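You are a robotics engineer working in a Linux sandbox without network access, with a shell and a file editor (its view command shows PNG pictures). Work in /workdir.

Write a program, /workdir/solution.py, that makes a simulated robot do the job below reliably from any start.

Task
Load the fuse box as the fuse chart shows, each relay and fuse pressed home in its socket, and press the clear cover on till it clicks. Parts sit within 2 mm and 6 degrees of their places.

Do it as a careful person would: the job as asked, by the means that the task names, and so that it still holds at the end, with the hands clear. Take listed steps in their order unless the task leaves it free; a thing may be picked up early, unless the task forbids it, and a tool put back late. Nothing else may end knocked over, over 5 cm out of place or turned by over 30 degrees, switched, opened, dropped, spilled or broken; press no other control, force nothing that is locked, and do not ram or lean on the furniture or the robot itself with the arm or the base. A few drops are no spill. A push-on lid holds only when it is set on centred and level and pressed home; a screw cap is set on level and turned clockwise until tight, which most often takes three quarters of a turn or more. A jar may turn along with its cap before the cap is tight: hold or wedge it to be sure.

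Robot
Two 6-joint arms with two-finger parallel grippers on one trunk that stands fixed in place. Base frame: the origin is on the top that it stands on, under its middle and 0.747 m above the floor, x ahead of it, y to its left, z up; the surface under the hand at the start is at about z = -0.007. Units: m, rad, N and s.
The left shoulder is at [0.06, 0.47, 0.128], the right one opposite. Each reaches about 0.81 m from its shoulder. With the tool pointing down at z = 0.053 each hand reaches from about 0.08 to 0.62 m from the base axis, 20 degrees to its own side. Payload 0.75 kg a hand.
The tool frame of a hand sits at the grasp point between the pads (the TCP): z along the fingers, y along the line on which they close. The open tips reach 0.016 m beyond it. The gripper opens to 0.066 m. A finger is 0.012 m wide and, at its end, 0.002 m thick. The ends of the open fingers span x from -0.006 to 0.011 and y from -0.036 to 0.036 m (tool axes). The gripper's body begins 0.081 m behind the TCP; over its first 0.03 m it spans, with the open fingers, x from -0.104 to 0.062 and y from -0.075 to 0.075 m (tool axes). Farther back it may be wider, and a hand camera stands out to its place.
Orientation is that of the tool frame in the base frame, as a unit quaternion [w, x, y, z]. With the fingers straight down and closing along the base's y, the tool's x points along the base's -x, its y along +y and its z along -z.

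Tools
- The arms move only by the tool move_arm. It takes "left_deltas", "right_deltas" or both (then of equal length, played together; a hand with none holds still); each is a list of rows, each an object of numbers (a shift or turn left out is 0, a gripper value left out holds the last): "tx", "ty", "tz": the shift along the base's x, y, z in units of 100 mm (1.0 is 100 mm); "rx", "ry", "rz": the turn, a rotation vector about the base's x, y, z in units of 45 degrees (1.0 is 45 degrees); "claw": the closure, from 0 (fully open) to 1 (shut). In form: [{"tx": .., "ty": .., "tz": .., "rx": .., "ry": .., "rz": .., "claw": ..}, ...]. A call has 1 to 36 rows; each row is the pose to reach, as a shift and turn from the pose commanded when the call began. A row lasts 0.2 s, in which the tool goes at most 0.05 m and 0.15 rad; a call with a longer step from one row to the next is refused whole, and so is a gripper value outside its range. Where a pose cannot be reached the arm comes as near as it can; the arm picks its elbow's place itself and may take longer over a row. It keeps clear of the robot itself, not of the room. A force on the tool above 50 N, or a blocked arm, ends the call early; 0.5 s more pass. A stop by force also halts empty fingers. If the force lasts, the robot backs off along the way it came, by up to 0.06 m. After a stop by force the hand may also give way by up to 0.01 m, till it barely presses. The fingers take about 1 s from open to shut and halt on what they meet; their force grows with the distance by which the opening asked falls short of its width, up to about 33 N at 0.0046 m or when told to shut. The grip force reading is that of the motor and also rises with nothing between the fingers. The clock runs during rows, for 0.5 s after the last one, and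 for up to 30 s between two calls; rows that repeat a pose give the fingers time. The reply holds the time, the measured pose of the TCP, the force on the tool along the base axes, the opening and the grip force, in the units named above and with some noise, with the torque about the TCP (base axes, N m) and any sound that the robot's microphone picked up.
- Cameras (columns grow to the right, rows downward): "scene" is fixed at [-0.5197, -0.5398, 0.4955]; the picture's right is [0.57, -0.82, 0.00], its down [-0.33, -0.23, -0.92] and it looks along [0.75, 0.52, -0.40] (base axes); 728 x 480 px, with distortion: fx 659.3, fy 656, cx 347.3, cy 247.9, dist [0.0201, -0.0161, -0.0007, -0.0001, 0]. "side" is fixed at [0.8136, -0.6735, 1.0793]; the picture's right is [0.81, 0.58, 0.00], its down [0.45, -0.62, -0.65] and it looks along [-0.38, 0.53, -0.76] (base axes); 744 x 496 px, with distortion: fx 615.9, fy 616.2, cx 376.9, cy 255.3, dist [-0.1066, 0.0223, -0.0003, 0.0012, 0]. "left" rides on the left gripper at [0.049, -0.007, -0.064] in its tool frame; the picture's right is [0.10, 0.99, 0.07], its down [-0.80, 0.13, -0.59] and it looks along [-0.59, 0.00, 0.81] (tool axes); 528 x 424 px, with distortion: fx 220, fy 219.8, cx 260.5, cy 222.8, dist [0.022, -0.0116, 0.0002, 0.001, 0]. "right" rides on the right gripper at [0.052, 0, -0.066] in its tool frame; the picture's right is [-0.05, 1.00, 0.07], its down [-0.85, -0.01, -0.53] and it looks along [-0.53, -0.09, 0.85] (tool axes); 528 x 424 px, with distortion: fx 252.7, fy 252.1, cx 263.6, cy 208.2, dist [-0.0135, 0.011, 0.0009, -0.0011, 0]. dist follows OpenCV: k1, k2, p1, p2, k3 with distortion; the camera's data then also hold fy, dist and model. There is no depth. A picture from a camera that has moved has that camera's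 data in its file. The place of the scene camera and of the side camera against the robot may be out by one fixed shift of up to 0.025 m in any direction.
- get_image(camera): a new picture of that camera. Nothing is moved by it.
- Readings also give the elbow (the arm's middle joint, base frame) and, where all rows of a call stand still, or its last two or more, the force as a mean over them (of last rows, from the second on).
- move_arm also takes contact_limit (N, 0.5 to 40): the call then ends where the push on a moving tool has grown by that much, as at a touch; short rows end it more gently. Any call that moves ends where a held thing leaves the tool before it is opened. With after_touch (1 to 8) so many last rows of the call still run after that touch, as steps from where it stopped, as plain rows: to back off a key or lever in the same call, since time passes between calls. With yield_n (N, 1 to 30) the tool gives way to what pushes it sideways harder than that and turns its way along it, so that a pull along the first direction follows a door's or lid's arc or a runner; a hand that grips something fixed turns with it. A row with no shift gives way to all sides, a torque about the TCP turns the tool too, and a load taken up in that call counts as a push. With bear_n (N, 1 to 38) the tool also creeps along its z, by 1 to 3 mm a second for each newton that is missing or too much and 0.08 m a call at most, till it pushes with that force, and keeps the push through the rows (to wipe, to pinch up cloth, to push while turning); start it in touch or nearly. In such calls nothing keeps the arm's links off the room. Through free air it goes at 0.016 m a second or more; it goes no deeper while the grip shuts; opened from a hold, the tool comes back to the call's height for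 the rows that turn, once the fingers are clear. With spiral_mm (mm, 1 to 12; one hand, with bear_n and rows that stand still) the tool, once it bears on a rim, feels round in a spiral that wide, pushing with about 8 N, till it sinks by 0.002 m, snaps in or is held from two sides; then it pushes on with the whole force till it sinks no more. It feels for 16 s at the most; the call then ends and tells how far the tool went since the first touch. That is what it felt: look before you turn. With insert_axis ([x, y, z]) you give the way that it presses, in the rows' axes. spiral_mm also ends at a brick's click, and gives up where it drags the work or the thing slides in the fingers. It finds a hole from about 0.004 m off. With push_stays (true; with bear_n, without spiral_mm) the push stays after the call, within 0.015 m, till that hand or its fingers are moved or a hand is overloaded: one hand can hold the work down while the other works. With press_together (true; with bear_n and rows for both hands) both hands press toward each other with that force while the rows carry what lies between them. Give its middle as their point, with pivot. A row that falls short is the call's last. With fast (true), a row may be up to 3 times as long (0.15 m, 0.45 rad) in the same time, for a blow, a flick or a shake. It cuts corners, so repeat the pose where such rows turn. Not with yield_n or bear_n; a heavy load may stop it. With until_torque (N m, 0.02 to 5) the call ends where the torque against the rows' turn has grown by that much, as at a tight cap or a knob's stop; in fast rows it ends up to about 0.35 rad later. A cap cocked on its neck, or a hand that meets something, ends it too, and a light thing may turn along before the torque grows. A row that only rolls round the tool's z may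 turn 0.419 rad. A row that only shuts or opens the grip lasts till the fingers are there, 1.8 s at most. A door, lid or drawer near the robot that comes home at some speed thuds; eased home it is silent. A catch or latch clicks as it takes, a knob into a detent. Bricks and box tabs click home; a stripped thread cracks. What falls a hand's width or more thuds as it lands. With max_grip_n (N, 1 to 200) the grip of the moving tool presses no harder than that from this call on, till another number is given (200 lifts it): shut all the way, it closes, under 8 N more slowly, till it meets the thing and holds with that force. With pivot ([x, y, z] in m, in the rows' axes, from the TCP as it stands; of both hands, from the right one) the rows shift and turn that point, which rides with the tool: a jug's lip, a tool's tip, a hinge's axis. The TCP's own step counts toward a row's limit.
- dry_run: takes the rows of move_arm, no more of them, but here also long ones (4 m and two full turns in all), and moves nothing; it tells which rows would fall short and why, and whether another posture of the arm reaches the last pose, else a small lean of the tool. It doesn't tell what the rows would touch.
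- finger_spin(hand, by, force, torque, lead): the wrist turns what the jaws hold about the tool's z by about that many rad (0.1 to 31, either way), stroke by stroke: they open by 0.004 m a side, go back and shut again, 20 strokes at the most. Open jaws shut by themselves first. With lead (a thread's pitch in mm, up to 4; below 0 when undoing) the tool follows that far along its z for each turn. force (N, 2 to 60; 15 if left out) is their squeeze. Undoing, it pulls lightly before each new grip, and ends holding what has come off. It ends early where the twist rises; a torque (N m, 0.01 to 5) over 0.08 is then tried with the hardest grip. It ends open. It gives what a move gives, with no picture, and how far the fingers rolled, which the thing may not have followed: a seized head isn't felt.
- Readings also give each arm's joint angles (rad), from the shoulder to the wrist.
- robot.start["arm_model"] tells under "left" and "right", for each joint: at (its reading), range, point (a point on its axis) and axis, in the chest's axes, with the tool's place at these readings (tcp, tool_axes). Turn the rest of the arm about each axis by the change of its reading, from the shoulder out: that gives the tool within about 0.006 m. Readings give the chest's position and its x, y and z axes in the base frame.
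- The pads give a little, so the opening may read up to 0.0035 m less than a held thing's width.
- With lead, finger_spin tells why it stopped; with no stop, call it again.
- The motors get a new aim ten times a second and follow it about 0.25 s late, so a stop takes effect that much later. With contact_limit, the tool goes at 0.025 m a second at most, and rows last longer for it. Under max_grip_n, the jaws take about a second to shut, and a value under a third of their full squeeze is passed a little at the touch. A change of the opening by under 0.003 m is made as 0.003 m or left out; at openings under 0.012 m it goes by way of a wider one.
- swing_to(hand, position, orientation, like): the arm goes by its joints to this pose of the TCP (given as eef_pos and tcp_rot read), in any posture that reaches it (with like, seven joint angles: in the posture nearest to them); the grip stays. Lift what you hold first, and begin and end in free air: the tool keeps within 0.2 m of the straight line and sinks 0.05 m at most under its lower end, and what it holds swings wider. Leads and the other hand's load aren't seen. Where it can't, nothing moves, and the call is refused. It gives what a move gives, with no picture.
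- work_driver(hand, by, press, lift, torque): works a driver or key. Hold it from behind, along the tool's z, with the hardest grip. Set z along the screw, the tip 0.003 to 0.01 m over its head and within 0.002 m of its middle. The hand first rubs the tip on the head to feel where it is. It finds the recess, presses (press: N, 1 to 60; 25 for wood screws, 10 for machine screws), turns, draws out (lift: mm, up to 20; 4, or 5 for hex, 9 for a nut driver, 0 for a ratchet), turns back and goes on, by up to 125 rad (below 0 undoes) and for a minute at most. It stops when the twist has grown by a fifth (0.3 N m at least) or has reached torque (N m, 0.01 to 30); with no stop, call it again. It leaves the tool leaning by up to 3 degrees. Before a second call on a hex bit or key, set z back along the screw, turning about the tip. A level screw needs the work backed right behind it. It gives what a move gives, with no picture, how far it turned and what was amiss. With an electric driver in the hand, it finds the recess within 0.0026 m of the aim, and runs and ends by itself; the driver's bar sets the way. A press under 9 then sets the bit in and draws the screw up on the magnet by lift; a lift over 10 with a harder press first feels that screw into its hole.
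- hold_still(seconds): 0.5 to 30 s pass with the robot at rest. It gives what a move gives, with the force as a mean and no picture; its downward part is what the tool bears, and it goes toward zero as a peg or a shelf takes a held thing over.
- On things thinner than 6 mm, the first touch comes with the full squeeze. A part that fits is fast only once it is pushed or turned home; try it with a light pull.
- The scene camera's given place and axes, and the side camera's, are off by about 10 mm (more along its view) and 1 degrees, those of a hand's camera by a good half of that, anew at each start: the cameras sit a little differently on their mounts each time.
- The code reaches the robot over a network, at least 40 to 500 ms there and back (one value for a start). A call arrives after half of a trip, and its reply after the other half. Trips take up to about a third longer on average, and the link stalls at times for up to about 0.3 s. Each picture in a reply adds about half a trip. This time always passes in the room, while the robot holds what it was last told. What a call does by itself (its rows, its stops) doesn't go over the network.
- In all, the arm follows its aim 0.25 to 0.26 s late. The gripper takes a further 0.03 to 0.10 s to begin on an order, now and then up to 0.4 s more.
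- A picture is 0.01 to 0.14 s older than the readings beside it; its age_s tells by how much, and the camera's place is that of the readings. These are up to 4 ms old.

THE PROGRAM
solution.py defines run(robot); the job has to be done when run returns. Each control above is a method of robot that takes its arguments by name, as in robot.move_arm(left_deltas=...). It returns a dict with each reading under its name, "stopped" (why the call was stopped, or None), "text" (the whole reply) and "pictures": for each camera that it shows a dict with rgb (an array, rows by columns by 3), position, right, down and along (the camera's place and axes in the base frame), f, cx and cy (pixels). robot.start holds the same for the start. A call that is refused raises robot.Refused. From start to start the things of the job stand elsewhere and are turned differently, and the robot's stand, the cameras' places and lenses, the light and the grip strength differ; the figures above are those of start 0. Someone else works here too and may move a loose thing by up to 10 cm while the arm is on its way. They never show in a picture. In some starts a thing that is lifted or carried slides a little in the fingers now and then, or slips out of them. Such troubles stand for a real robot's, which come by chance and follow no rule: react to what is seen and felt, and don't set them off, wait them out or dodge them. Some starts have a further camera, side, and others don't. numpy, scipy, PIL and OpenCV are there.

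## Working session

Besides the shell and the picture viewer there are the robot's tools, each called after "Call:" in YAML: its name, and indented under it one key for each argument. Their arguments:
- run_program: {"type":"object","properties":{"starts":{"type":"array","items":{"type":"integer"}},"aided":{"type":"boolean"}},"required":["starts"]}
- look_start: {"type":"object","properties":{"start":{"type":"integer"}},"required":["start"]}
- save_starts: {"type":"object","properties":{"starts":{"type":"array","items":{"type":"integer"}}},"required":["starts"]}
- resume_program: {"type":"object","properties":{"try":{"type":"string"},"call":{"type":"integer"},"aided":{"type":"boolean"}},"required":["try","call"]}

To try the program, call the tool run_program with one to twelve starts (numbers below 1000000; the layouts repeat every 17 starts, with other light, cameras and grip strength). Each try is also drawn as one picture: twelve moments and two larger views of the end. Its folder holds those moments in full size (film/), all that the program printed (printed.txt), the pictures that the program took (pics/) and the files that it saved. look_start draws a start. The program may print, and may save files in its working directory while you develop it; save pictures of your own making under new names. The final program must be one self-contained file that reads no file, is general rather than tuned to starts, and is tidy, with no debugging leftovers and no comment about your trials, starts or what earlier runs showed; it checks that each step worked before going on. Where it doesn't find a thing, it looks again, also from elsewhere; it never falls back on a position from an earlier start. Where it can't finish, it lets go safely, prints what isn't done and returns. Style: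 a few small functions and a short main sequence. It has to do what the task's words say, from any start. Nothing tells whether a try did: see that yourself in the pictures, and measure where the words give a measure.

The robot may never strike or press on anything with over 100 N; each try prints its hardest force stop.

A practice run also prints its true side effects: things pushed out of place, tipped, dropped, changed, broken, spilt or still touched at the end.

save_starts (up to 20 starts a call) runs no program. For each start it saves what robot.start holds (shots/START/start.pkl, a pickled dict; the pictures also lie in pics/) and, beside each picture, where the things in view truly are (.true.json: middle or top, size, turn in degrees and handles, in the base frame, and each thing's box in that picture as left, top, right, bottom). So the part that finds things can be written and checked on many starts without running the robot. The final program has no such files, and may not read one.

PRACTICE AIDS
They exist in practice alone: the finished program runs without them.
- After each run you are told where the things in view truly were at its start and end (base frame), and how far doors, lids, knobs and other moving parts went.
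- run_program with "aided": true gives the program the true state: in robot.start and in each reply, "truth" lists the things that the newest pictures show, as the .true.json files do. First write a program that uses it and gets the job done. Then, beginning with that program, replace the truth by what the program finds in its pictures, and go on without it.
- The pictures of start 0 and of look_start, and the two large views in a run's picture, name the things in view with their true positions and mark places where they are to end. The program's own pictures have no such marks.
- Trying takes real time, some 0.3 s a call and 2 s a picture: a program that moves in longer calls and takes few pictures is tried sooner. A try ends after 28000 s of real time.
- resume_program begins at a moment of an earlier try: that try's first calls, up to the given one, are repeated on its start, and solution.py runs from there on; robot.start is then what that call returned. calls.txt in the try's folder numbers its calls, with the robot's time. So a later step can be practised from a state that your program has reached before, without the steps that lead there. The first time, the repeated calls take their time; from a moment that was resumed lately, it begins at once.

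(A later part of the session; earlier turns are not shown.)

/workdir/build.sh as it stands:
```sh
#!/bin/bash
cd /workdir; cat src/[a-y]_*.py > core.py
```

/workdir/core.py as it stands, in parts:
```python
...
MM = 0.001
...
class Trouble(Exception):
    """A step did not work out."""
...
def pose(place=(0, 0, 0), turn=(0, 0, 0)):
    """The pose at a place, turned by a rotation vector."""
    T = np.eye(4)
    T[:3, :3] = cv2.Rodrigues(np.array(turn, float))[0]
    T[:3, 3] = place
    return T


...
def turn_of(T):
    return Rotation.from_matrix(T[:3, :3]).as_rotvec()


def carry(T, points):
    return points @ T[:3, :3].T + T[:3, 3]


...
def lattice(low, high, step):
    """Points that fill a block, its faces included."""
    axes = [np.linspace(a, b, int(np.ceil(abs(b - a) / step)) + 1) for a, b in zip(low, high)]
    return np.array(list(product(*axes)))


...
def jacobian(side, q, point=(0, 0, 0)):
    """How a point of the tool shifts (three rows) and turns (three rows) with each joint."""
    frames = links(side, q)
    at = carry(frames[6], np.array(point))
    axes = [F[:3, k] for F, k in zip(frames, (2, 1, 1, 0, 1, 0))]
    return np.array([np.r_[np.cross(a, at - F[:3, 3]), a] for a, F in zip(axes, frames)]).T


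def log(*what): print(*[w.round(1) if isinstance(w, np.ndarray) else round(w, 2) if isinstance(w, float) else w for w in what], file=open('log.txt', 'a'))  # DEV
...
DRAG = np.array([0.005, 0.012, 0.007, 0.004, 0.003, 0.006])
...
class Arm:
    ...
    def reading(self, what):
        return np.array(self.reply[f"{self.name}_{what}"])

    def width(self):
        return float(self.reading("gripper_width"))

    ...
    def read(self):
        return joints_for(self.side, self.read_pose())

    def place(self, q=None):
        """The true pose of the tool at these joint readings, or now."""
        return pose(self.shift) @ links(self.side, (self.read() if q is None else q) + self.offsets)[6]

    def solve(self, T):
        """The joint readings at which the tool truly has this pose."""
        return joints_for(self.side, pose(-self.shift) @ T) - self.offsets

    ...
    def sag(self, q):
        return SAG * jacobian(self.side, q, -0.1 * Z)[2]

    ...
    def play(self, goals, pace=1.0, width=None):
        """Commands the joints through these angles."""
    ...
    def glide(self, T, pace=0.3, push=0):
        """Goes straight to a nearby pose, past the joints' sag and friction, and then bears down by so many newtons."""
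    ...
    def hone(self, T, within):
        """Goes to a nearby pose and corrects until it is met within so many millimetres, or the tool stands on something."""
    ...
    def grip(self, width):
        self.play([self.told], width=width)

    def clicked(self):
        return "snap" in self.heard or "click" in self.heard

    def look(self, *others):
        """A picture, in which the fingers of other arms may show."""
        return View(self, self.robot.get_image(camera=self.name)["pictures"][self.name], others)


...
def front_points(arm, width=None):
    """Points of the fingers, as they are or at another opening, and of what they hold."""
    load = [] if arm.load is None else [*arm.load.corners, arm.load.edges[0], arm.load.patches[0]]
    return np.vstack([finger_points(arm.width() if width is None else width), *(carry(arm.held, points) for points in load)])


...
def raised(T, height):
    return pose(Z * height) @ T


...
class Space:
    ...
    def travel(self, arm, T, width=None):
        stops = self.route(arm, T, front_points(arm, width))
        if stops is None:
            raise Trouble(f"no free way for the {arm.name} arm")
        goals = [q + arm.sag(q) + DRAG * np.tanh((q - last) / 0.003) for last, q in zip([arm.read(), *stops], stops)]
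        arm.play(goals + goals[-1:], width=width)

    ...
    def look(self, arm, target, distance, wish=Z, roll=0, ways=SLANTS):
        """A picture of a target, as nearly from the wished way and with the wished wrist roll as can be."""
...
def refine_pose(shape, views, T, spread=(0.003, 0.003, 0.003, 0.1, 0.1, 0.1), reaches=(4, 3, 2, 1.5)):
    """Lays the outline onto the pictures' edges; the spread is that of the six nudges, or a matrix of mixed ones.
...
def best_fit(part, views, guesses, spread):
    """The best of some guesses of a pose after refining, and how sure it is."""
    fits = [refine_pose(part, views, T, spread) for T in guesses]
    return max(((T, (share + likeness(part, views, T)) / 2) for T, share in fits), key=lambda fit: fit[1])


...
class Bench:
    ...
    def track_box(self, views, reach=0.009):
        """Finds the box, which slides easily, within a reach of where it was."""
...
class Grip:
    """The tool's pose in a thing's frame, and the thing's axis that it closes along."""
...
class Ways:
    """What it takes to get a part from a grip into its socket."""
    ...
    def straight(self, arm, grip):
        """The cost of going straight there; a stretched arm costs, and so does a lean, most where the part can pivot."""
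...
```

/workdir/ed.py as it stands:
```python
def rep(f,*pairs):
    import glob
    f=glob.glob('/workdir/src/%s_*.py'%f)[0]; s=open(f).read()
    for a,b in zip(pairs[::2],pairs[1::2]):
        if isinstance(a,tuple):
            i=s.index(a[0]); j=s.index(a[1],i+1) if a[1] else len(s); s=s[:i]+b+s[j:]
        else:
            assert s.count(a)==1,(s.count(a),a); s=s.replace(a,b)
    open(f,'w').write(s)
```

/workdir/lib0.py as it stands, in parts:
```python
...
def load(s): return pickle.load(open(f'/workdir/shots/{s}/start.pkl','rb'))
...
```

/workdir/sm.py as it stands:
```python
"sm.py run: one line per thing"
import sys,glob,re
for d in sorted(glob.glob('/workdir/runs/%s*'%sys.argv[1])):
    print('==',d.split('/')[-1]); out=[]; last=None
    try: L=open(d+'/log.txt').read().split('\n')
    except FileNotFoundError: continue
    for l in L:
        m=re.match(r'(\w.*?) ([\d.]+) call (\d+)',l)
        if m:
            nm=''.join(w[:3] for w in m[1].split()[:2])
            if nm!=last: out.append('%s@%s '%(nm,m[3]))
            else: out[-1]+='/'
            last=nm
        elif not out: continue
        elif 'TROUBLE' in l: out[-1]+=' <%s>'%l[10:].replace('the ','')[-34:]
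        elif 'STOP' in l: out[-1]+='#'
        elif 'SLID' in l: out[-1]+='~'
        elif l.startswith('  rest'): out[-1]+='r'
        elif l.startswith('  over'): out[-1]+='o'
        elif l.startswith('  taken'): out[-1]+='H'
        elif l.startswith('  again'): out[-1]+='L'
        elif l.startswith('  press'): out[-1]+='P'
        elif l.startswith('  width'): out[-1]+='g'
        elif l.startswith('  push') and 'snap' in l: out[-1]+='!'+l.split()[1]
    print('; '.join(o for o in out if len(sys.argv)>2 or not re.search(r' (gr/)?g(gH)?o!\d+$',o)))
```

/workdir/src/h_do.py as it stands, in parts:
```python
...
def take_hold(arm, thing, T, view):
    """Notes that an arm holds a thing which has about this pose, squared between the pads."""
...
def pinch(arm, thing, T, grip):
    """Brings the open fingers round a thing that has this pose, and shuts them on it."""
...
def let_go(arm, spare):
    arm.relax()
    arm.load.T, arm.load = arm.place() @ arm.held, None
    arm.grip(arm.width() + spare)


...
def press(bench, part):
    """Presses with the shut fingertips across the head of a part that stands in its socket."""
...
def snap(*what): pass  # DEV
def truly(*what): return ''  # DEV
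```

```bash
cd /workdir && cat > a.py <<'E'
from ed import rep
rep('g','carry(tool, front_points(arm))[:, 2]','carry(tool, front_points(arm, arm.width() + 0.014))[:, 2]',
'''    def by_other_hand(''','''    def as_held(self, arm):
        return self.straight(arm, Grip(inv(arm.held), arm.width(), 0, abs(arm.held[1, :3]).argmax()))

    def by_other_hand(''')
rep('b','''    def relax(self):''','''    def swung(self, q, height):
        """Joint angles that put the tool so much higher by a turn of the shoulder alone."""
        return q + np.eye(6)[1] * height / jacobian(self.side, q)[2, 1]

    def dip(self, depth):
        """Sinks by the shoulder alone, so that the other joints stay stuck and the tool keeps its aim."""
        goal = (self.told + self.read() + self.sag(self.read())) / 2
        goal[1] = (self.swung(self.read(), -depth) + self.sag(self.read()) + DRAG)[1]
        self.play([goal, goal], 0.2)

    def relax(self):''')
rep('h',('def look_with_both_hands','# ---------------------------------------------------------------- handling'),'',
'ways.straight(giver, Grip(inv(giver.held), 0, 0, abs(giver.held[1, :3]).argmax()))','ways.as_held(giver)',
'Ways(bench, part).straight(arm, Grip(inv(arm.held), 0, 0, abs(arm.held[1, :3]).argmax()))','Ways(bench, part).as_held(arm)',
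'''def check_hold(arm):
    """Looks whether the held thing has slid in the fingers, and gives the picture.

    That only shows a shift across the line of sight, which is taken for a slide the way that the thing hung.
''','''def check_hold(arm, pushed=False):
    """Looks whether the held thing has slid in the fingers, and gives the picture.

    That only shows a shift across the line of sight, which is taken for a slide the way that the thing hung or was pushed.
''','arm.place()[2, :3], 7))\n','arm.place()[2, :3], 7)) * (-1 if pushed else 1)\n',
'''    if arm.width() < 0.002:
        raise Trouble(f"the {thing.name} has slipped out")''','''    if arm.width() < 0.002 or match < 0.35:
        raise Trouble(f"the {thing.name} is no longer held as it was")''',
('def sight_held(','def pinch('),'''def sight_held(giver, view, others):
    """The pose of a held part, by the holding hand's picture and at last by the other hand's alone."""
    guesses = [giver.place() @ giver.held @ pose(shift) for shift in lattice((0, -4, -4), (0, 4, 4), 4) * MM]
    T, sure = best_fit(giver.load, [view, *others], guesses, (0.002,) * 3 + (0.01,) * 3)
    D = inv(giver.place() @ giver.held) @ T; T2, s2 = refine_pose(giver.load, others, T, (0.0007,) * 3 + (0.005,) * 3); log('  both', sure, D[:3, 3] * 1e3, s2, (inv(T) @ T2)[:3, 3] * 1e3, truly(giver, giver.load, T2)); snap('both', [view, *others], giver.load, T2)  # DEV
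    if sure < 0.3:
        raise Trouble(f"the {giver.load.name} is no longer held as it was")
    return refine_pose(giver.load, others, T, (0.0007,) * 3 + (0.005,) * 3)[0]


''',
('    try:\n        taker.glide(T @ hover)','    finally:'),'''    try:
        views = [taker.look(giver)]
        taker.glide(T @ hover)
        T, before = sight_held(giver, view, views + [taker.look(giver)]), giver.place()
        taker.hone(T @ hover, (1, 1, 3))
        pinch(taker, part, T, grip)
        take_hold(taker, part, giver.place() @ inv(before) @ T, taker.look(giver))
        giver.load = None
        giver.grip(giver.width() + 0.014)
        giver.glide(giver.place() @ pose(-Z * 0.035)); v = giver.look(taker); T = taker.place() @ taker.held; T2, s2 = best_fit(part, [v], [raised(T, z) for z in (-0.003, 0, 0.003)], (0.001,) * 3 + (0.01,) * 3); log('  taken', s2, (inv(T) @ T2)[:3, 3] * 1e3); snap('taken', [v], part, T)  # DEV
''','''pose(-Z * (0.06 if free is taker else 0.035)), 0.6)''','''pose(-Z * 0.06), 0.5)''',
'    take_hold(arm, thing, T, arm.look())\n','','''    pinch(arm, thing, now, grip)
''','''    pinch(arm, thing, now, grip)
    take_hold(arm, thing, now, arm.look())
''',
('def bear_down(','def press('),'''def bear_down(arm, T, stroke):
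    """Lowers the tool through a pose and presses harder and harder until it clicks, unless it stays up there."""
    arm.heard = ""
    with suppress(Trouble):
        arm.dip((arm.place() - T)[2, 3] + 0.004)
        for push in (12, 22, 31, 39):
            depth = (T - arm.place())[2, 3]
            log('  push', push, (inv(T) @ arm.place())[:3, 3] * 1e3, arm.reading('contact_force'))  # DEV
            if arm.clicked() or push > 30 and depth < stroke / 2 - 0.0035 or norm(arm.reading("contact_force")) > 38:
                break
            arm.glide(raised(T, -depth - 0.002), 0.2, push)
        log('  push', push, (inv(T) @ arm.place())[:3, 3] * 1e3, arm.reading('contact_force'), arm.heard)  # DEV
    arm.relax()


def insert(bench, arm, turn):
    """Sets the held thing into its place, and lets go once it has clicked or is seen to stand in its slots."""
    thing, space = arm.load, bench.space()

    def tool_at(box, height):
        return raised(box @ thing.socket @ turn, thing.blade + height) @ inv(arm.held)

    above = space.above(arm, tool_at(bench.box.T, 0), front_points(arm))
    space.travel(arm, above)
    views = [check_hold(arm)]
    box = bench.track_box(views)
    for aside in np.array([0 * X, 0 * X, X, -X, Y, -Y]) * 1.4 * MM:
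        arm.glide(tool_at(box @ pose(aside), 0.008), 0.4)
        box, views = bench.track_box([check_hold(arm), *views], 0.0045), []
        T = tool_at(box @ pose(aside), 0)
        arm.hone(arm.place(arm.swung(arm.solve(T), 0.004)), (0.6, 0.6, 3))
        D = inv(box @ thing.socket @ turn) @ arm.place() @ arm.held; log('  over', D[:3, 3] * 1e3 - Z * thing.blade * 1e3, np.degrees(turn_of(D)), truly(arm, bench.box, box))  # DEV
        bear_down(arm, T, thing.blade)
        thing.seated = thing.home = arm.clicked()
        if not thing.home:
            box = bench.track_box([check_hold(arm, pushed=True)], 0.012)
            off = (inv(box @ thing.socket) @ arm.place() @ arm.held)[:3, 3]
            thing.seated = thing is not bench.cover and norm(off[:2]) < 0.0025 and -0.003 < off[2] < thing.blade - 0.003
            log('  rim', off * 1e3, truly(arm, thing, raised(box @ thing.socket, thing.blade)), truly(arm, bench.box, box))  # DEV
        if thing.seated:
            let_go(arm, 0.008 if "fuse" in thing.name else 0.005)
            return arm.glide(above, 0.4)
    raise Trouble(f"the {thing.name} did not go into its place")


''','bear_down(arm, raised(T, part.blade))','bear_down(arm, raised(T, part.blade), 0)')
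E
python a.py; ./build.sh; sed -i "s/out\[-1\]+='!'+l.split()\[1\]/out[-1]+='!%d'%float(l.split(']')[1].split()[-1])/" sm.py; sed -i 's/pose(-Z \* 0.06), 0.5)/pose(-Z * 0.05), 0.5)/' src/h_do.py; ./build.sh
```

```text
(no output)
```

Call:
run_program:
  starts: [12,9]
  aided: true

```text
start 12: the program ran to its end; ended at 1534 s after 1003 calls; force stops 0; side effects: none; picture: runs/023_start12/film.png
truly, at the start (base frame, m): fuse box middle [0.243, 0.087, 0.02], turned -92.0 degrees; power relay middle [0.485, 0.404, 0.009], turned -163.0 degrees; micro relay middle [0.475, 0.32, 0.006], turned 39.0 degrees; power relay middle [0.219, 0.286, 0.009], turned -22.0 degrees; micro relay middle [0.503, 0.221, 0.006], turned -118.0 degrees; power relay middle [0.41, 0.466, 0.009], turned 22.0 degrees; large blade fuse middle [0.509, 0.127, 0.002], turned -159.0 degrees; large blade fuse middle [0.389, 0.334, 0.018], turned -120.0 degrees; large blade fuse middle [0.295, 0.427, 0.012], turned 86.0 degrees; large blade fuse middle [0.308, 0.309, 0.026], turned 176.0 degrees; large blade fuse middle [0.178, 0.281, 0.002], turned 70.0 degrees; small blade fuse middle [0.519, 0.014, 0.001], turned -1.0 degrees; small blade fuse middle [0.485, -0.195, 0.001], turned 21.0 degrees; small blade fuse middle [0.238, -0.2, 0.011], turned -149.0 degrees; small blade fuse middle [0.388, 0.044, 0.001], turned -104.0 degrees; small blade fuse middle [0.451, 0.021, 0.001], turned -123.0 degrees
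truly, at the end (base frame, m): fuse box middle [0.237, 0.083, 0.02], turned -92.0 degrees; power relay middle [0.281, 0.081, 0.049], turned -92.0 degrees; micro relay middle [0.282, 0.12, 0.049], turned 88.0 degrees; power relay middle [0.284, 0.159, 0.05], turned -92.0 degrees; micro relay middle [0.279, 0.042, 0.049], turned 88.0 degrees; power relay middle [0.278, 0.004, 0.049], turned -92.0 degrees; large blade fuse middle [0.24, 0.161, 0.046], turned 88.0 degrees; large blade fuse middle [0.238, 0.122, 0.046], turned -92.0 degrees; large blade fuse middle [0.237, 0.083, 0.046], turned 88.0 degrees; large blade fuse middle [0.235, 0.045, 0.046], turned -92.0 degrees; large blade fuse middle [0.234, 0.006, 0.046], turned -92.0 degrees; small blade fuse middle [0.2, 0.165, 0.039], turned 88.0 degrees; small blade fuse middle [0.199, 0.133, 0.039], turned -92.0 degrees; small blade fuse middle [0.197, 0.101, 0.039], turned -92.0 degrees; small blade fuse middle [0.196, 0.069, 0.039], turned 88.0 degrees; small blade fuse middle [0.195, 0.037, 0.039], turned -92.0 degrees
calibration rms 0.16 23
roll [ 0.  -0.6  0. ] 2.8
roll [-0.6  0.   0.6] -2.0
time 1534.3 not home: []

start 9: the program ran to its end; ended at 1230 s after 801 calls; force stops 1, the hardest at 56 N; side effects: none; picture: runs/023_start9/film.png
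truly, at the start (base frame, m): fuse box middle [0.368, 0.018, 0.013], turned 87.0 degrees; power relay middle [0.232, 0.227, 0.003], turned 30.0 degrees; micro relay middle [0.483, 0.222, 0.0], turned 69.0 degrees; power relay middle [0.388, 0.396, 0.006], turned 176.0 degrees; micro relay middle [0.416, 0.368, 0.009], turned -94.0 degrees; power relay middle [0.449, 0.219, 0.008], turned -157.0 degrees; large blade fuse middle [0.519, 0.094, -0.003], turned 107.0 degrees; large blade fuse middle [0.271, 0.395, 0.003], turned -16.0 degrees; large blade fuse middle [0.183, 0.031, -0.003], turned -112.0 degrees; large blade fuse middle [0.165, 0.35, -0.003], turned 26.0 degrees; large blade fuse middle [0.161, -0.021, -0.003], turned 158.0 degrees; small blade fuse middle [0.492, -0.03, -0.005], turned -118.0 degrees; small blade fuse middle [0.173, -0.122, -0.005], turned 175.0 degrees; small blade fuse middle [0.562, -0.053, -0.005], turned 94.0 degrees; small blade fuse middle [0.339, -0.412, -0.005], turned -71.0 degrees; small blade fuse middle [0.107, -0.221, 0.004], turned -42.0 degrees
truly, at the end (base frame, m): fuse box middle [0.44, 0.072, 0.013], turned 105.0 degrees; power relay middle [0.38, 0.134, 0.042], turned 105.0 degrees; micro relay middle [0.39, 0.098, 0.041], turned 105.0 degrees; power relay middle [0.399, 0.062, 0.042], turned -75.0 degrees; micro relay middle [0.409, 0.025, 0.041], turned 105.0 degrees; power relay middle [0.419, -0.011, 0.042], turned 105.0 degrees; large blade fuse middle [0.46, 0.0, 0.039], turned 105.0 degrees; large blade fuse middle [0.45, 0.036, 0.039], turned 105.0 degrees; large blade fuse middle [0.44, 0.073, 0.039], turned 105.0 degrees; large blade fuse middle [0.431, 0.108, 0.039], turned 105.0 degrees; large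 blade fuse middle [0.421, 0.145, 0.039], turned 105.0 degrees; small blade fuse middle [0.541, -0.011, -0.005], turned -84.0 degrees; small blade fuse middle [0.173, -0.122, -0.005], turned 175.0 degrees; small blade fuse middle [0.562, -0.053, -0.005], turned 94.0 degrees; small blade fuse middle [0.339, -0.412, -0.005], turned -71.0 degrees; small blade fuse middle [0.282, 0.039, -0.005], turned -153.0 degrees
calibration rms 0.12 24
roll [ 0.1  0.7 -0.2] 3.1
roll [ 0.4  0.5 -0.4] -2.2
time 1229.7 not home: [10, 11, 12, 13, 14, 15, 16]
```

```bash
cd /workdir && ls && wc -l src/*.py && export OMP_NUM_THREADS=1 && python sm.py 023
```

```text
__pycache__
a.py
att.py
b2.pkl
b8.pkl
ba0.pkl
ba1.pkl
ba7.pkl
boxba.py
build.sh
cal0.py
cal1.py
cd.py
cd2.py
core.py
dev.py
dims.py
ds.py
e1.py
ed.py
ex.py
fing0.py
jl.py
kin.py
lag.py
lg.sh
lib0.py
log.txt
mk.py
old
pic.py
pics
prep.py
pv.py
rd.py
rec.py
replay.py
replay019.py
rim.py
rim2.py
rim3.py
runs
shots
sm.py
solution.py
src
start0
sv.py
t.py
tc.py
tp.py
tr.py
v
vis0.py
  113 src/a_geometry.py
  195 src/b_arm.py
  158 src/c_box.py
  133 src/d_room.py
  257 src/e_parts.py
  223 src/f_bench.py
  197 src/g_plan.py
  386 src/h_do.py
 1662 total
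== 023_start12
redsma@537 ggH~ <l fuse is no longer held as it was>/rggHo!17; gresma@642 ggH <l fuse is no longer held as it was>/rggH <l fuse is no longer held as it was>/rggHo!17; tansma@816 gr/ggH~o!20; yelsma@884 ggH~o!21
== 023_start9
blapow@176 ggHo~o!24; gremic@228 ggH < relay is no longer held as it was>/rgo!30; blapow@292 ggHo/P!30; oralar@349  <arge fuse is not where it was seen>/L/ggHoo!32; yellar@462 ##### <commanded pose is now measured one>/ggHo!43; redsma@698 g <box is not where it was>/rL/ <se cannot be gripped where it lies>/ <se cannot be gripped where it lies>/ <se cannot be gripped where it lies>
```

```bash
cd /workdir && cat src/a_geometry.py src/b_arm.py src/c_box.py
```

```text
"""Loads the fuse box as its chart shows and presses the cover on.

Lengths are in metres and angles in radians; a pose is a 4 x 4 matrix in the base frame.
"""
from collections import namedtuple
from contextlib import suppress
from dataclasses import dataclass
from functools import lru_cache
from itertools import product

import cv2
import numpy as np
from numpy.linalg import inv, norm
from scipy import ndimage
from scipy.optimize import least_squares, linear_sum_assignment
from scipy.spatial import KDTree
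from scipy.spatial.transform import Rotation

MM = 0.001
X, Y, Z = np.eye(3)


class Trouble(Exception):
    """A step did not work out."""


# ---------------------------------------------------------------- geometry

def pose(place=(0, 0, 0), turn=(0, 0, 0)):
    """The pose at a place, turned by a rotation vector."""
    T = np.eye(4)
    T[:3, :3] = cv2.Rodrigues(np.array(turn, float))[0]
    T[:3, 3] = place
    return T


def spin(axis, angle):
    return pose(turn=axis * angle)


def turn_of(T):
    return Rotation.from_matrix(T[:3, :3]).as_rotvec()


def carry(T, points):
    return points @ T[:3, :3].T + T[:3, 3]


def nudged(T, step):
    """The pose shifted by step[:3] and turned in place by step[3:]."""
    return pose(T[:3, 3] + step[:3], step[3:6]) @ pose(-T[:3, 3]) @ T


def unit(v):
    return v / (norm(v, axis=-1, keepdims=True) + 1e-12)


def heading(v):
    return np.arctan2(v[1], v[0])


def lattice(low, high, step):
    """Points that fill a block, its faces included."""
    axes = [np.linspace(a, b, int(np.ceil(abs(b - a) / step)) + 1) for a, b in zip(low, high)]
    return np.array(list(product(*axes)))


# ---------------------------------------------------------------- the arm's build

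UPPER_ARM, BEND = np.hypot(0.05955, 0.3), np.arctan2(0.05955, 0.3)
FOREARM, HAND = 0.3, 0.1998
JOINT_LOW = np.array([-3.05, -1.81, 0.42, -3.05, 0.2, -3.05])
JOINT_HIGH = np.array([3.05, 1.22, 3.1, 3.05, 2.19, 3.05])
DOWN = spin(Y, np.pi)
OPEN = 0.0661


def shoulder(side):
    return np.array([0.06, 0.47 * side, 0.1282])


def links(side, q):
    """The frames of the six joints and of the tool; side is 1 on the left and -1 on the right."""
    steps = [pose(shoulder(side), Z * q[0]), spin(Y, q[1] + BEND),
             pose(Z * UPPER_ARM, Y * (q[2] - BEND - np.pi / 2)), pose(X * FOREARM, X * q[3]),
             spin(Y, q[4]), spin(X, q[5]), pose(X * HAND, Y * np.pi / 2)]
    for i in range(1, 7):
        steps[i] = steps[i - 1] @ steps[i]
    return steps


def joints_for(side, T):
    """The joint angles for a tool pose, or NaN where it is too far."""
    wrist = T[:3, 3] - HAND * T[:3, 2] - shoulder(side)
    d = norm(wrist)
    if not 0.05 < d < UPPER_ARM + FOREARM:
        return np.full(6, np.nan)
    lift = np.arccos(wrist[2] / d) - BEND - np.arccos((UPPER_ARM**2 + d**2 - FOREARM**2) / (2 * UPPER_ARM * d))
    elbow = BEND + np.arccos((d**2 - UPPER_ARM**2 - FOREARM**2) / (2 * UPPER_ARM * FOREARM))
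    M = spin(Y, np.pi / 2 - lift - elbow) @ spin(Z, -heading(wrist)) @ T @ spin(Y, -np.pi / 2)
    return np.array([heading(wrist), lift, elbow, np.arctan2(M[1, 0], -M[2, 0]),
                     np.arccos(np.clip(M[0, 0], -1, 1)), np.arctan2(M[0, 1], M[0, 2])])


def jacobian(side, q, point=(0, 0, 0)):
    """How a point of the tool shifts (three rows) and turns (three rows) with each joint."""
    frames = links(side, q)
    at = carry(frames[6], np.array(point))
    axes = [F[:3, k] for F, k in zip(frames, (2, 1, 1, 0, 1, 0))]
    return np.array([np.r_[np.cross(a, at - F[:3, 3]), a] for a, F in zip(axes, frames)]).T


def log(*what): print(*[w.round(1) if isinstance(w, np.ndarray) else round(w, 2) if isinstance(w, float) else w for w in what], file=open('log.txt', 'a'))  # DEV
# ---------------------------------------------------------------- moving an arm

SAG = np.array([0, 0.038, 0.033, 0.1, 0.03, 0])
DRAG = np.array([0.005, 0.012, 0.007, 0.004, 0.003, 0.006])
STIFFNESS = np.array([150, 330, 260, 60, 70, 10])


def between(side, a, b, pace=1.0):
    """Rows from one set of joint angles to another, at a share of the full speed."""
    poses = [links(side, q)[6] for q in np.linspace(a, b, 9)]
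    steps = [inv(S) @ T for S, T in zip(poses, poses[1:])]
    rows = max(max(norm(S[:3, 3]) / 0.047, norm(turn_of(S)) / 0.142) * 8 for S in steps)
    return list(np.linspace(a, b, int(max(rows, abs(b - a).max() / 0.2) / pace) + 2)[1:])


class Arm:
    """One arm: what it was told, what it reads, what it holds, and how its readings and camera are off."""

    def __init__(self, robot, name):
        self.robot, self.name, self.reply = robot, name, robot.start
        self.side = 1 if name == "left" else -1
        self.told, self.heard = self.read(), ""
        self.load = self.held = self.last_seen = None
        self.stated_mount = inv(self.read_pose()) @ camera_pose(robot.start["pictures"][name])
        self.mount, self.offsets, self.shift = self.stated_mount, np.zeros(6), np.zeros(3)
        self.gain, self.table = np.ones(3), None

    def reading(self, what):
        return np.array(self.reply[f"{self.name}_{what}"])

    def width(self):
        return float(self.reading("gripper_width"))

    def read_pose(self):
        return pose(self.reading("eef_pos"), Rotation.from_quat(np.roll(self.reading("tcp_rot"), -1)).as_rotvec())

    def read(self):
        return joints_for(self.side, self.read_pose())

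    def place(self, q=None):
        """The true pose of the tool at these joint readings, or now."""
        return pose(self.shift) @ links(self.side, (self.read() if q is None else q) + self.offsets)[6]

    def solve(self, T):
        """The joint readings at which the tool truly has this pose."""
        return joints_for(self.side, pose(-self.shift) @ T) - self.offsets

    def reaches(self, T, spare=0.06):
        q = self.solve(T)
        return np.all((JOINT_LOW + spare < q) & (q < JOINT_HIGH - spare))

    def sag(self, q):
        return SAG * jacobian(self.side, q, -0.1 * Z)[2]

    def reset(self):
        """Tells the arm outright to stay where it is, so that later rows start from a known command."""
        self.told = self.read() + self.sag(self.read())
        T = links(self.side, self.told)[6]
        with suppress(self.robot.Refused):
            self.reply = self.robot.swing_to(
                hand=self.name, position=T[:3, 3].tolist(), like=self.reading("joint angles").tolist(),
                orientation=np.roll(Rotation.from_matrix(T[:3, :3]).as_quat(), 1).tolist())

    def rows(self, path, width=None):
        start = links(self.side, self.told)[6]
        claw = {} if width is None else {"claw": float(np.clip(1 - width / OPEN, 0, 1))}
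        poses = [links(self.side, q)[6] for q in path]
        deltas = [np.r_[(T - start)[:3, 3] * 10, turn_of(T @ inv(start)) * 4 / np.pi].tolist() for T in poses]
        return {f"{self.name}_deltas": [dict(zip(("tx", "ty", "tz", "rx", "ry", "rz"), d)) | claw for d in deltas]}

    def play(self, goals, pace=1.0, width=None):
        """Commands the joints through these angles."""
        path = [q for a, b in zip([self.told, *goals], goals) for q in between(self.side, a, b, pace)]
        while path:
            now, path = path[:36], path[36:]
            self.reply = self.robot.move_arm(**self.rows(now, width))
            self.told, self.heard = now[-1], self.heard + str(self.reply.get("heard", ""))
            if self.reply["stopped"] or "out of reach" in self.reply["text"]:
                log('  STOP', self.reply["stopped"], [l for l in self.reply['text'].split('\n') if 'reach' in l])  # DEV
                why = self.reply["stopped"] or norm((self.place() - self.place(self.told))[:3, 3]) > 0.025 and "out of reach"
                self.reset()
                if why:
                    raise Trouble(f"the {self.name} arm stopped: {why}")

    def glide(self, T, pace=0.3, push=0):
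        """Goes straight to a nearby pose, past the joints' sag and friction, and then bears down by so many newtons."""
        now, start = self.read(), self.place()
        step = np.r_[(T - start)[:3, 3], turn_of(T @ inv(start))]
        poses = [nudged(start, step * t) for t in np.linspace(0.1, 1, int(norm(step[:3]) / 0.013) + 2)]
        if not all(self.reaches(P, -0.05) for P in poses):
            raise Trouble(f"the {self.name} arm does not reach there")
        path = [self.solve(P) for P in poses]
        way = np.tanh((path[-1] - now) / 0.001)
        lag = np.clip(self.told - now - self.sag(now), -2 * DRAG, 2 * DRAG)
        goals = [q + self.sag(q) + lag + way * np.maximum(DRAG - lag * np.sign(way), 0) for q in path]
        self.play(goals + [goals[-1] - push * jacobian(self.side, path[-1], 0.012 * Z)[2] / STIFFNESS], pace)

    def swung(self, q, height):
        """Joint angles that put the tool so much higher by a turn of the shoulder alone."""
        return q + np.eye(6)[1] * height / jacobian(self.side, q)[2, 1]

    def dip(self, depth):
        """Sinks by the shoulder alone, so that the other joints stay stuck and the tool keeps its aim."""
        goal = (self.told + self.read() + self.sag(self.read())) / 2
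        goal[1] = (self.swung(self.read(), -depth) + self.sag(self.read()) + DRAG)[1]
        self.play([goal, goal], 0.2)

    def relax(self):
        """Stops pushing."""
        self.play([self.read() + self.sag(self.read())])

    def hone(self, T, within):
        """Goes to a nearby pose and corrects until it is met within so many millimetres, or the tool stands on something."""
        points = np.zeros((1, 3)) if self.load is None else carry(self.held, self.load.corners[0])
        for _ in range(4):
            if norm(carry(self.place() - T, points) / within, axis=1).mean() > MM:
                self.glide(T)
                log('    hone', _, (self.place() - T)[:3, 3] * 1e3, self.reading("contact_force"))  # DEV
                if self.reading("contact_force")[2] > 18:
                    return self.relax()

    def grip(self, width):
        self.play([self.told], width=width)

    def clicked(self):
        return "snap" in self.heard or "click" in self.heard

    def look(self, *others):
        """A picture, in which the fingers of other arms may show."""
        return View(self, self.robot.get_image(camera=self.name)["pictures"][self.name], others)


# ---------------------------------------------------------------- pictures

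def camera_pose(picture):
    axes = np.column_stack([picture["right"], picture["down"], picture["along"]])
    return pose(picture["position"], Rotation.from_matrix(axes).as_rotvec())


class View:
    """A hand camera's picture, freed of distortion, and the joint readings it was taken at."""

    def __init__(self, arm, picture, others=()):
        self.arm, self.width, self.labels = arm, arm.width(), None
        self.others = [(other.place(), other.width()) for other in others]
        self.q = joints_for(arm.side, camera_pose(picture) @ inv(arm.stated_mount))
        self.K = np.array([[picture["f"], 0, picture["cx"]], [0, picture.get("fy", picture["f"]), picture["cy"]], Z])
        self.size = picture["rgb"].shape[1::-1]
        maps = cv2.initUndistortRectifyMap(self.K, np.array(picture.get("dist", np.zeros(5))), None, self.K,
                                           self.size, cv2.CV_32F)
        self.rgb = cv2.remap(picture["rgb"], *maps, cv2.INTER_LANCZOS4, borderMode=cv2.BORDER_REPLICATE)
        self.locate()

    def locate(self):
        self.T = self.arm.place(self.q) @ self.arm.mount
        return self

    def pixels(self, points, T=None):
        """Where points show in the picture; those behind the camera land far outside."""
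        T = self.T if T is None else T
        p = (points - T[:3, 3]) @ T[:3, :3]
        return p[..., :2] / np.maximum(p[..., 2:], 1e-4) * self.K[[0, 1], [0, 1]] + self.K[:2, 2]

    def inside(self, uv, margin=2):
        return np.all((uv > margin) & (uv < np.array(self.size) - 1 - margin), -1)

    def rays(self, uv):
        return unit(np.insert(np.array(uv, float), 2, 1, -1) @ inv(self.K).T @ self.T[:3, :3].T)

    def on_level(self, uv, z):
        rays = self.rays(uv)
        return self.T[:3, 3] + rays * (z - self.T[2, 3]) / np.minimum(rays[..., 2:], -1e-3)


def sample(image, uv, how=cv2.INTER_LINEAR):
    """The picture's values at a table of pixel places."""
    return cv2.remap(image, np.clip(uv, -99, 9999).astype(np.float32), None, how)


def edges_near(view, image, points, along, outward, reach):
    """For points on a thing's edges: where the picture falls off outward, the edge normals, and the contrast."""
    uv = view.pixels(points)
    normal = unit((view.pixels(points + along * 1e-4) - uv)[:, ::-1] * [1, -1])
    normal *= np.sign(((view.pixels(points + outward * 1e-4) - uv) * normal).sum(1))[:, None]
    steps = np.arange(-reach - 1, reach + 1.01, 0.5)
    profile = sample(image, uv[:, None] + steps[:, None] * normal[:, None], cv2.INTER_CUBIC)
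    fall = profile[:, :-2] - profile[:, 2:]
    if fall.ndim == 3:
        fall = norm(fall, axis=2)
    k = (fall[:, 1:-1] * np.exp(-0.5 * (steps[2:-2] / reach)**2)).argmax(1) + 1
    a, b, c = (fall[np.arange(len(k)), k + i] for i in (-1, 0, 1))
    found = steps[k + 1] + np.clip(0.25 * (a - c) / np.minimum(a - 2 * b + c, -1e-6), -1, 1)
    return uv + found[:, None] * normal, normal, b * ((b >= a) & (b >= c) & view.inside(uv, reach + 2))


# ---------------------------------------------------------------- the box (millimetres, at its nominal size)

# The fuse chart, seen from the yellow label, from left to right and from the back row to the front.
CHART = [[("power", "black"), ("micro", "grey"), ("power", "black"), ("micro", "grey"), ("power", "black")],
         [("large", colour) for colour in ("orange", "yellow", "blue", "green", "red")],
         [("small", colour) for colour in ("red", "green", "blue", "tan", "yellow", "red")]]
ROWS = [(39, 43.9, 43.5), (39, 0, 43.5), (32, -40, 38)]  # pitch, y and height of each row's sockets
SOCKET_TOP = {"power": (32.35, 26.15), "micro": (27.4, 19.7), "large": (33.4, 13.3), "small": (23.3, 9.5)}
BODY = {"power": (28, 22, 26.8), "micro": (23, 15.5, 26), "large": (29.2, 8.9, 21.5), "small": (19.1, 5.1, 12.5)}
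BLADE = {"power": (6.3, 0.8, 11), "micro": (4.8, 0.8, 11), "large": (8.2, 0.8, 12.6), "small": (5.2, 0.65, 6.5)}
BLADE_PLACES = {"power": list(product((-8, 8), (-5.5, 5.5))), "micro": list(product((-6, 6), (-4, 4))),
                "large": [(-8.2, 0), (8.2, 0)], "small": [(-4.65, 0), (4.65, 0)]}
SOCKETS = [(kind, colour, np.array([(i - (len(row) - 1) / 2) * pitch, y, z]))
           for row, (pitch, y, z) in zip(CHART, ROWS) for i, (kind, colour) in enumerate(row)]


def box_patches(sockets):
    """Middle, size and brightness of each socket's top and slots."""
    for kind, _, middle in sockets:
        yield middle, np.array([*SOCKET_TOP[kind], 0]), 1
        for x, y in BLADE_PLACES[kind]:
            yield middle + (x, y, 0), np.array([BLADE[kind][0] + 1.6, 1.8, 0]), -1


def box_edges(sockets=SOCKETS):
    """Points on the patches' edges, with the way along the edge and the way to its dark side."""
    found = []
    for (middle, size, bright), s in product(box_patches(sockets), (-1, 1)):
        for t in np.linspace(-0.38, 0.38, 7) if bright > 0 else (-0.2, 0, 0.2):
            found.append(((middle + size * (t, s / 2, 0)) * MM, X, Y * s * bright))
        for t in np.linspace(-0.25, 0.25, 4) if bright > 0 else (0,):
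            found.append(((middle + size * (s / 2, t, 0)) * MM, Y, X * s * bright))
    return np.transpose(found, (1, 0, 2))


def plan_view(view, image, T, half, step):
    """The picture as laid onto the xy plane of a pose."""
    x, y = np.meshgrid(np.arange(-half[0], half[0]), np.arange(-half[1], half[1]))
    return sample(image, view.pixels(carry(T, np.dstack([x, y, 0 * x]) * step)))


def detail(image):
    return np.float32(image) - cv2.GaussianBlur(np.float32(image), (0, 0), 5)


def match_box(view, guess, half, turns):
    """Looks for the pattern of sockets around a guess; gives the match and where the sockets seem to be."""
    level = guess @ pose(Z * 0.042)
    grey = plan_view(view, cv2.GaussianBlur(view.rgb.min(2), (0, 0), 0.7), level, half, 2 * MM)
    grey, best = detail(np.sqrt(grey + np.indices(grey.shape)[0] % 2)), (-1, None)
    for turn, size in product(turns, np.arange(0.8, 1.22, 0.04)):
        S = spin(Z, turn)[:3, :3] * [size, size, 0]
        pattern = np.zeros((60, 100), np.uint8)
        for middle, extent, bright in box_patches(SOCKETS):
            if bright > 0:
                corners = (middle + extent * [[-.5, -.5, 0], [.5, -.5, 0], [.5, .5, 0], [-.5, .5, 0]]) @ S.T
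                cv2.fillConvexPoly(pattern, np.int32((corners[:, :2] / 2 + (50, 30)) * 16), 255, cv2.LINE_8, 4)
        _, match, _, at = cv2.minMaxLoc(cv2.matchTemplate(grey, detail(pattern), cv2.TM_CCOEFF_NORMED))
        if match > best[0]:
            shift = np.r_[np.add(at, (50, 30)) - half, 0] * 2
            best = match, carry(level, (np.array([s[2] for s in SOCKETS]) @ S.T + shift) * MM)
    return best


def fit_box(view, T, scale=1.0, reaches=(6, 4, 3, 2, 2)):
    """Lays the box's edges onto the picture; gives its pose and the edge points that fit."""
    points, along, outward = box_edges()
    grey = view.rgb.mean(2, dtype=np.float32)
    for reach in reaches:
        R = T[:3, :3].T
        uv, normal, contrast = edges_near(view, grey, carry(T, points * scale), along @ R, outward @ R, reach)
        seen = contrast > 6
        if seen.sum() < 30:
            return T, points[:0]

        def misses(step):
            return ((view.pixels(carry(nudged(T, step), points[seen] * scale)) - uv[seen]) * normal[seen]).sum(1)
        fit = least_squares(misses, np.zeros(6), loss="cauchy", f_scale=reach / 5, x_scale=[MM] * 3 + [0.01] * 3,
                            max_nfev=15)
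        T = nudged(T, fit.x)
    return T, points[seen][abs(fit.fun) < 0.6]


def sight_box(view, guess, half=(80, 60), turns=np.radians([-8, -4, 0, 4, 8])):
    """Finds the box in one picture, taking it to be of nominal size."""
    middles = np.array([s[2] for s in SOCKETS]) * MM
    uv = view.pixels(match_box(view, guess, half, turns)[1])
    step = least_squares(lambda s: np.r_[np.ravel(view.pixels(carry(nudged(guess, s), middles)) - uv), s[3:5] * 300],
                         np.zeros(6), loss="soft_l1").x
    return fit_box(view, nudged(guess, step))


def search_box(view):
    """Finds the box anywhere in front of the robot, turned any way."""
    guesses = [pose((0.3, 0, 0), Z * a) for a in np.radians(np.arange(0, 360, 5))]
    matches = sorted(((*match_box(view, G, (130, 130), [0]), G) for G in guesses), key=lambda m: -m[0])
    fits = [sight_box(view, pose(middles.mean(0) * (1, 1, 0), turn_of(G))) for _, middles, G in matches[:6]]
    return max(fits, key=lambda fit: len(fit[1]))


def calibrate(arms, views, guess):
    """Finds the joint offsets, arm places and camera mounts that make all pictures of the box agree.

    Gives the box's pose and its size against the nominal one.
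    """
    sightings = [(view, *sight_box(view, guess)) for view in views]
    marks = [(view, points[::12], view.pixels(carry(T, points[::12]))) for view, T, points in sightings if len(points) > 330]
    spread = np.r_[1, 1, 1, 1, 0.05, np.tile([0.04] * 5 + [0.003] * 3 + [0.006] * 3 + [0.03] * 3, 2)]

    def misses(x):
        for arm, e in zip(arms, x[5:].reshape(2, -1)):
            arm.offsets, arm.shift, arm.mount = np.r_[e[:5], 0], e[5:8], nudged(arm.stated_mount, e[8:])
        box = nudged(guess, np.r_[x[:3], 0, 0, x[3]])
        return [np.ravel(view.locate().pixels(carry(box, points * (1 + x[4]))) - uv) for view, points, uv in marks]

    x = np.zeros(len(spread))
    for limit in (2, 0.7, 0.7):
        if min(sum(view.arm is arm for view, _, _ in marks) for arm in arms) < 6:
            raise Trouble("the box was not seen well enough")
        x = least_squares(lambda x: np.concatenate(misses(x) + [x / spread / 2]), x,
                          x_scale=np.minimum(spread, 0.03), loss="soft_l1", f_scale=limit).x
        marks = [mark for mark, miss in zip(marks, misses(x)) if np.sqrt(np.mean(miss**2)) < limit]
    print('calibration rms', np.concatenate(misses(x)).std().round(2), len(marks))  # DEV
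    return nudged(guess, np.r_[x[:3], 0, 0, x[3]]), 1 + x[4]


def finger_point(side, width, up, across, out, flare=0.18):
    """A point of a finger: up from its tip, and from 0 to 1 across its pad and out from it."""
    x = (8.5 * MM + 0.27 * up) * across - (1.5 * MM + flare * up) * (1 - across)
    return np.array([x, side * (width / 2 + out * (MM + 0.3 * up)), 15.3 * MM - up])


def calibrate_roll(arm, views):
    """Finds the last joint's offset from where the open fingers show in the pictures."""
    view = views[0].locate()
    dark = -np.sqrt(np.percentile([v.rgb.mean(2, dtype=np.float32) for v in views], 85, axis=0)).astype(np.float32)
    places = [(side, OPEN, up, k, k) for side in (-1, 1) for k in (0, 1) for up in np.arange(2, 26) * MM]
    points = np.array([finger_point(*p) for p in places])
    along = unit(np.array([finger_point(s, w, 0, a, o) for s, w, _, a, o in places]) - points)
    outward = unit(points - np.array([finger_point(s, w, up, 0.5, 0.5) for s, w, up, _, _ in places]))
    tool = arm.place(view.q)

    def contrast(roll):
        inner, outer = sample(dark, view.pixels(carry(tool @ spin(Z, roll), points + outward * [[[-MM]], [[MM]]])))
        return np.mean(inner - outer)

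    T = tool @ spin(Z, max(np.arange(-0.25, 0.25, 0.01), key=contrast))
    uv, normal, _ = edges_near(view, dark, carry(T, points), along @ T[:3, :3].T, outward @ T[:3, :3].T, 4)
    x = least_squares(lambda x: np.r_[((view.pixels(carry(T @ pose(x[:3] * MM, Z * x[3]), points)) - uv) * normal).sum(1),
                                      x[:3]], np.zeros(4), loss="soft_l1").x
    roll = turn_of(inv(tool) @ T)[2] + x[3]
    print('roll', x[:3].round(1), np.degrees(roll).round(1))  # DEV
    arm.offsets[5] += roll
    arm.mount = spin(Z, -roll) @ arm.mount
    for view in views:
        view.locate()
```

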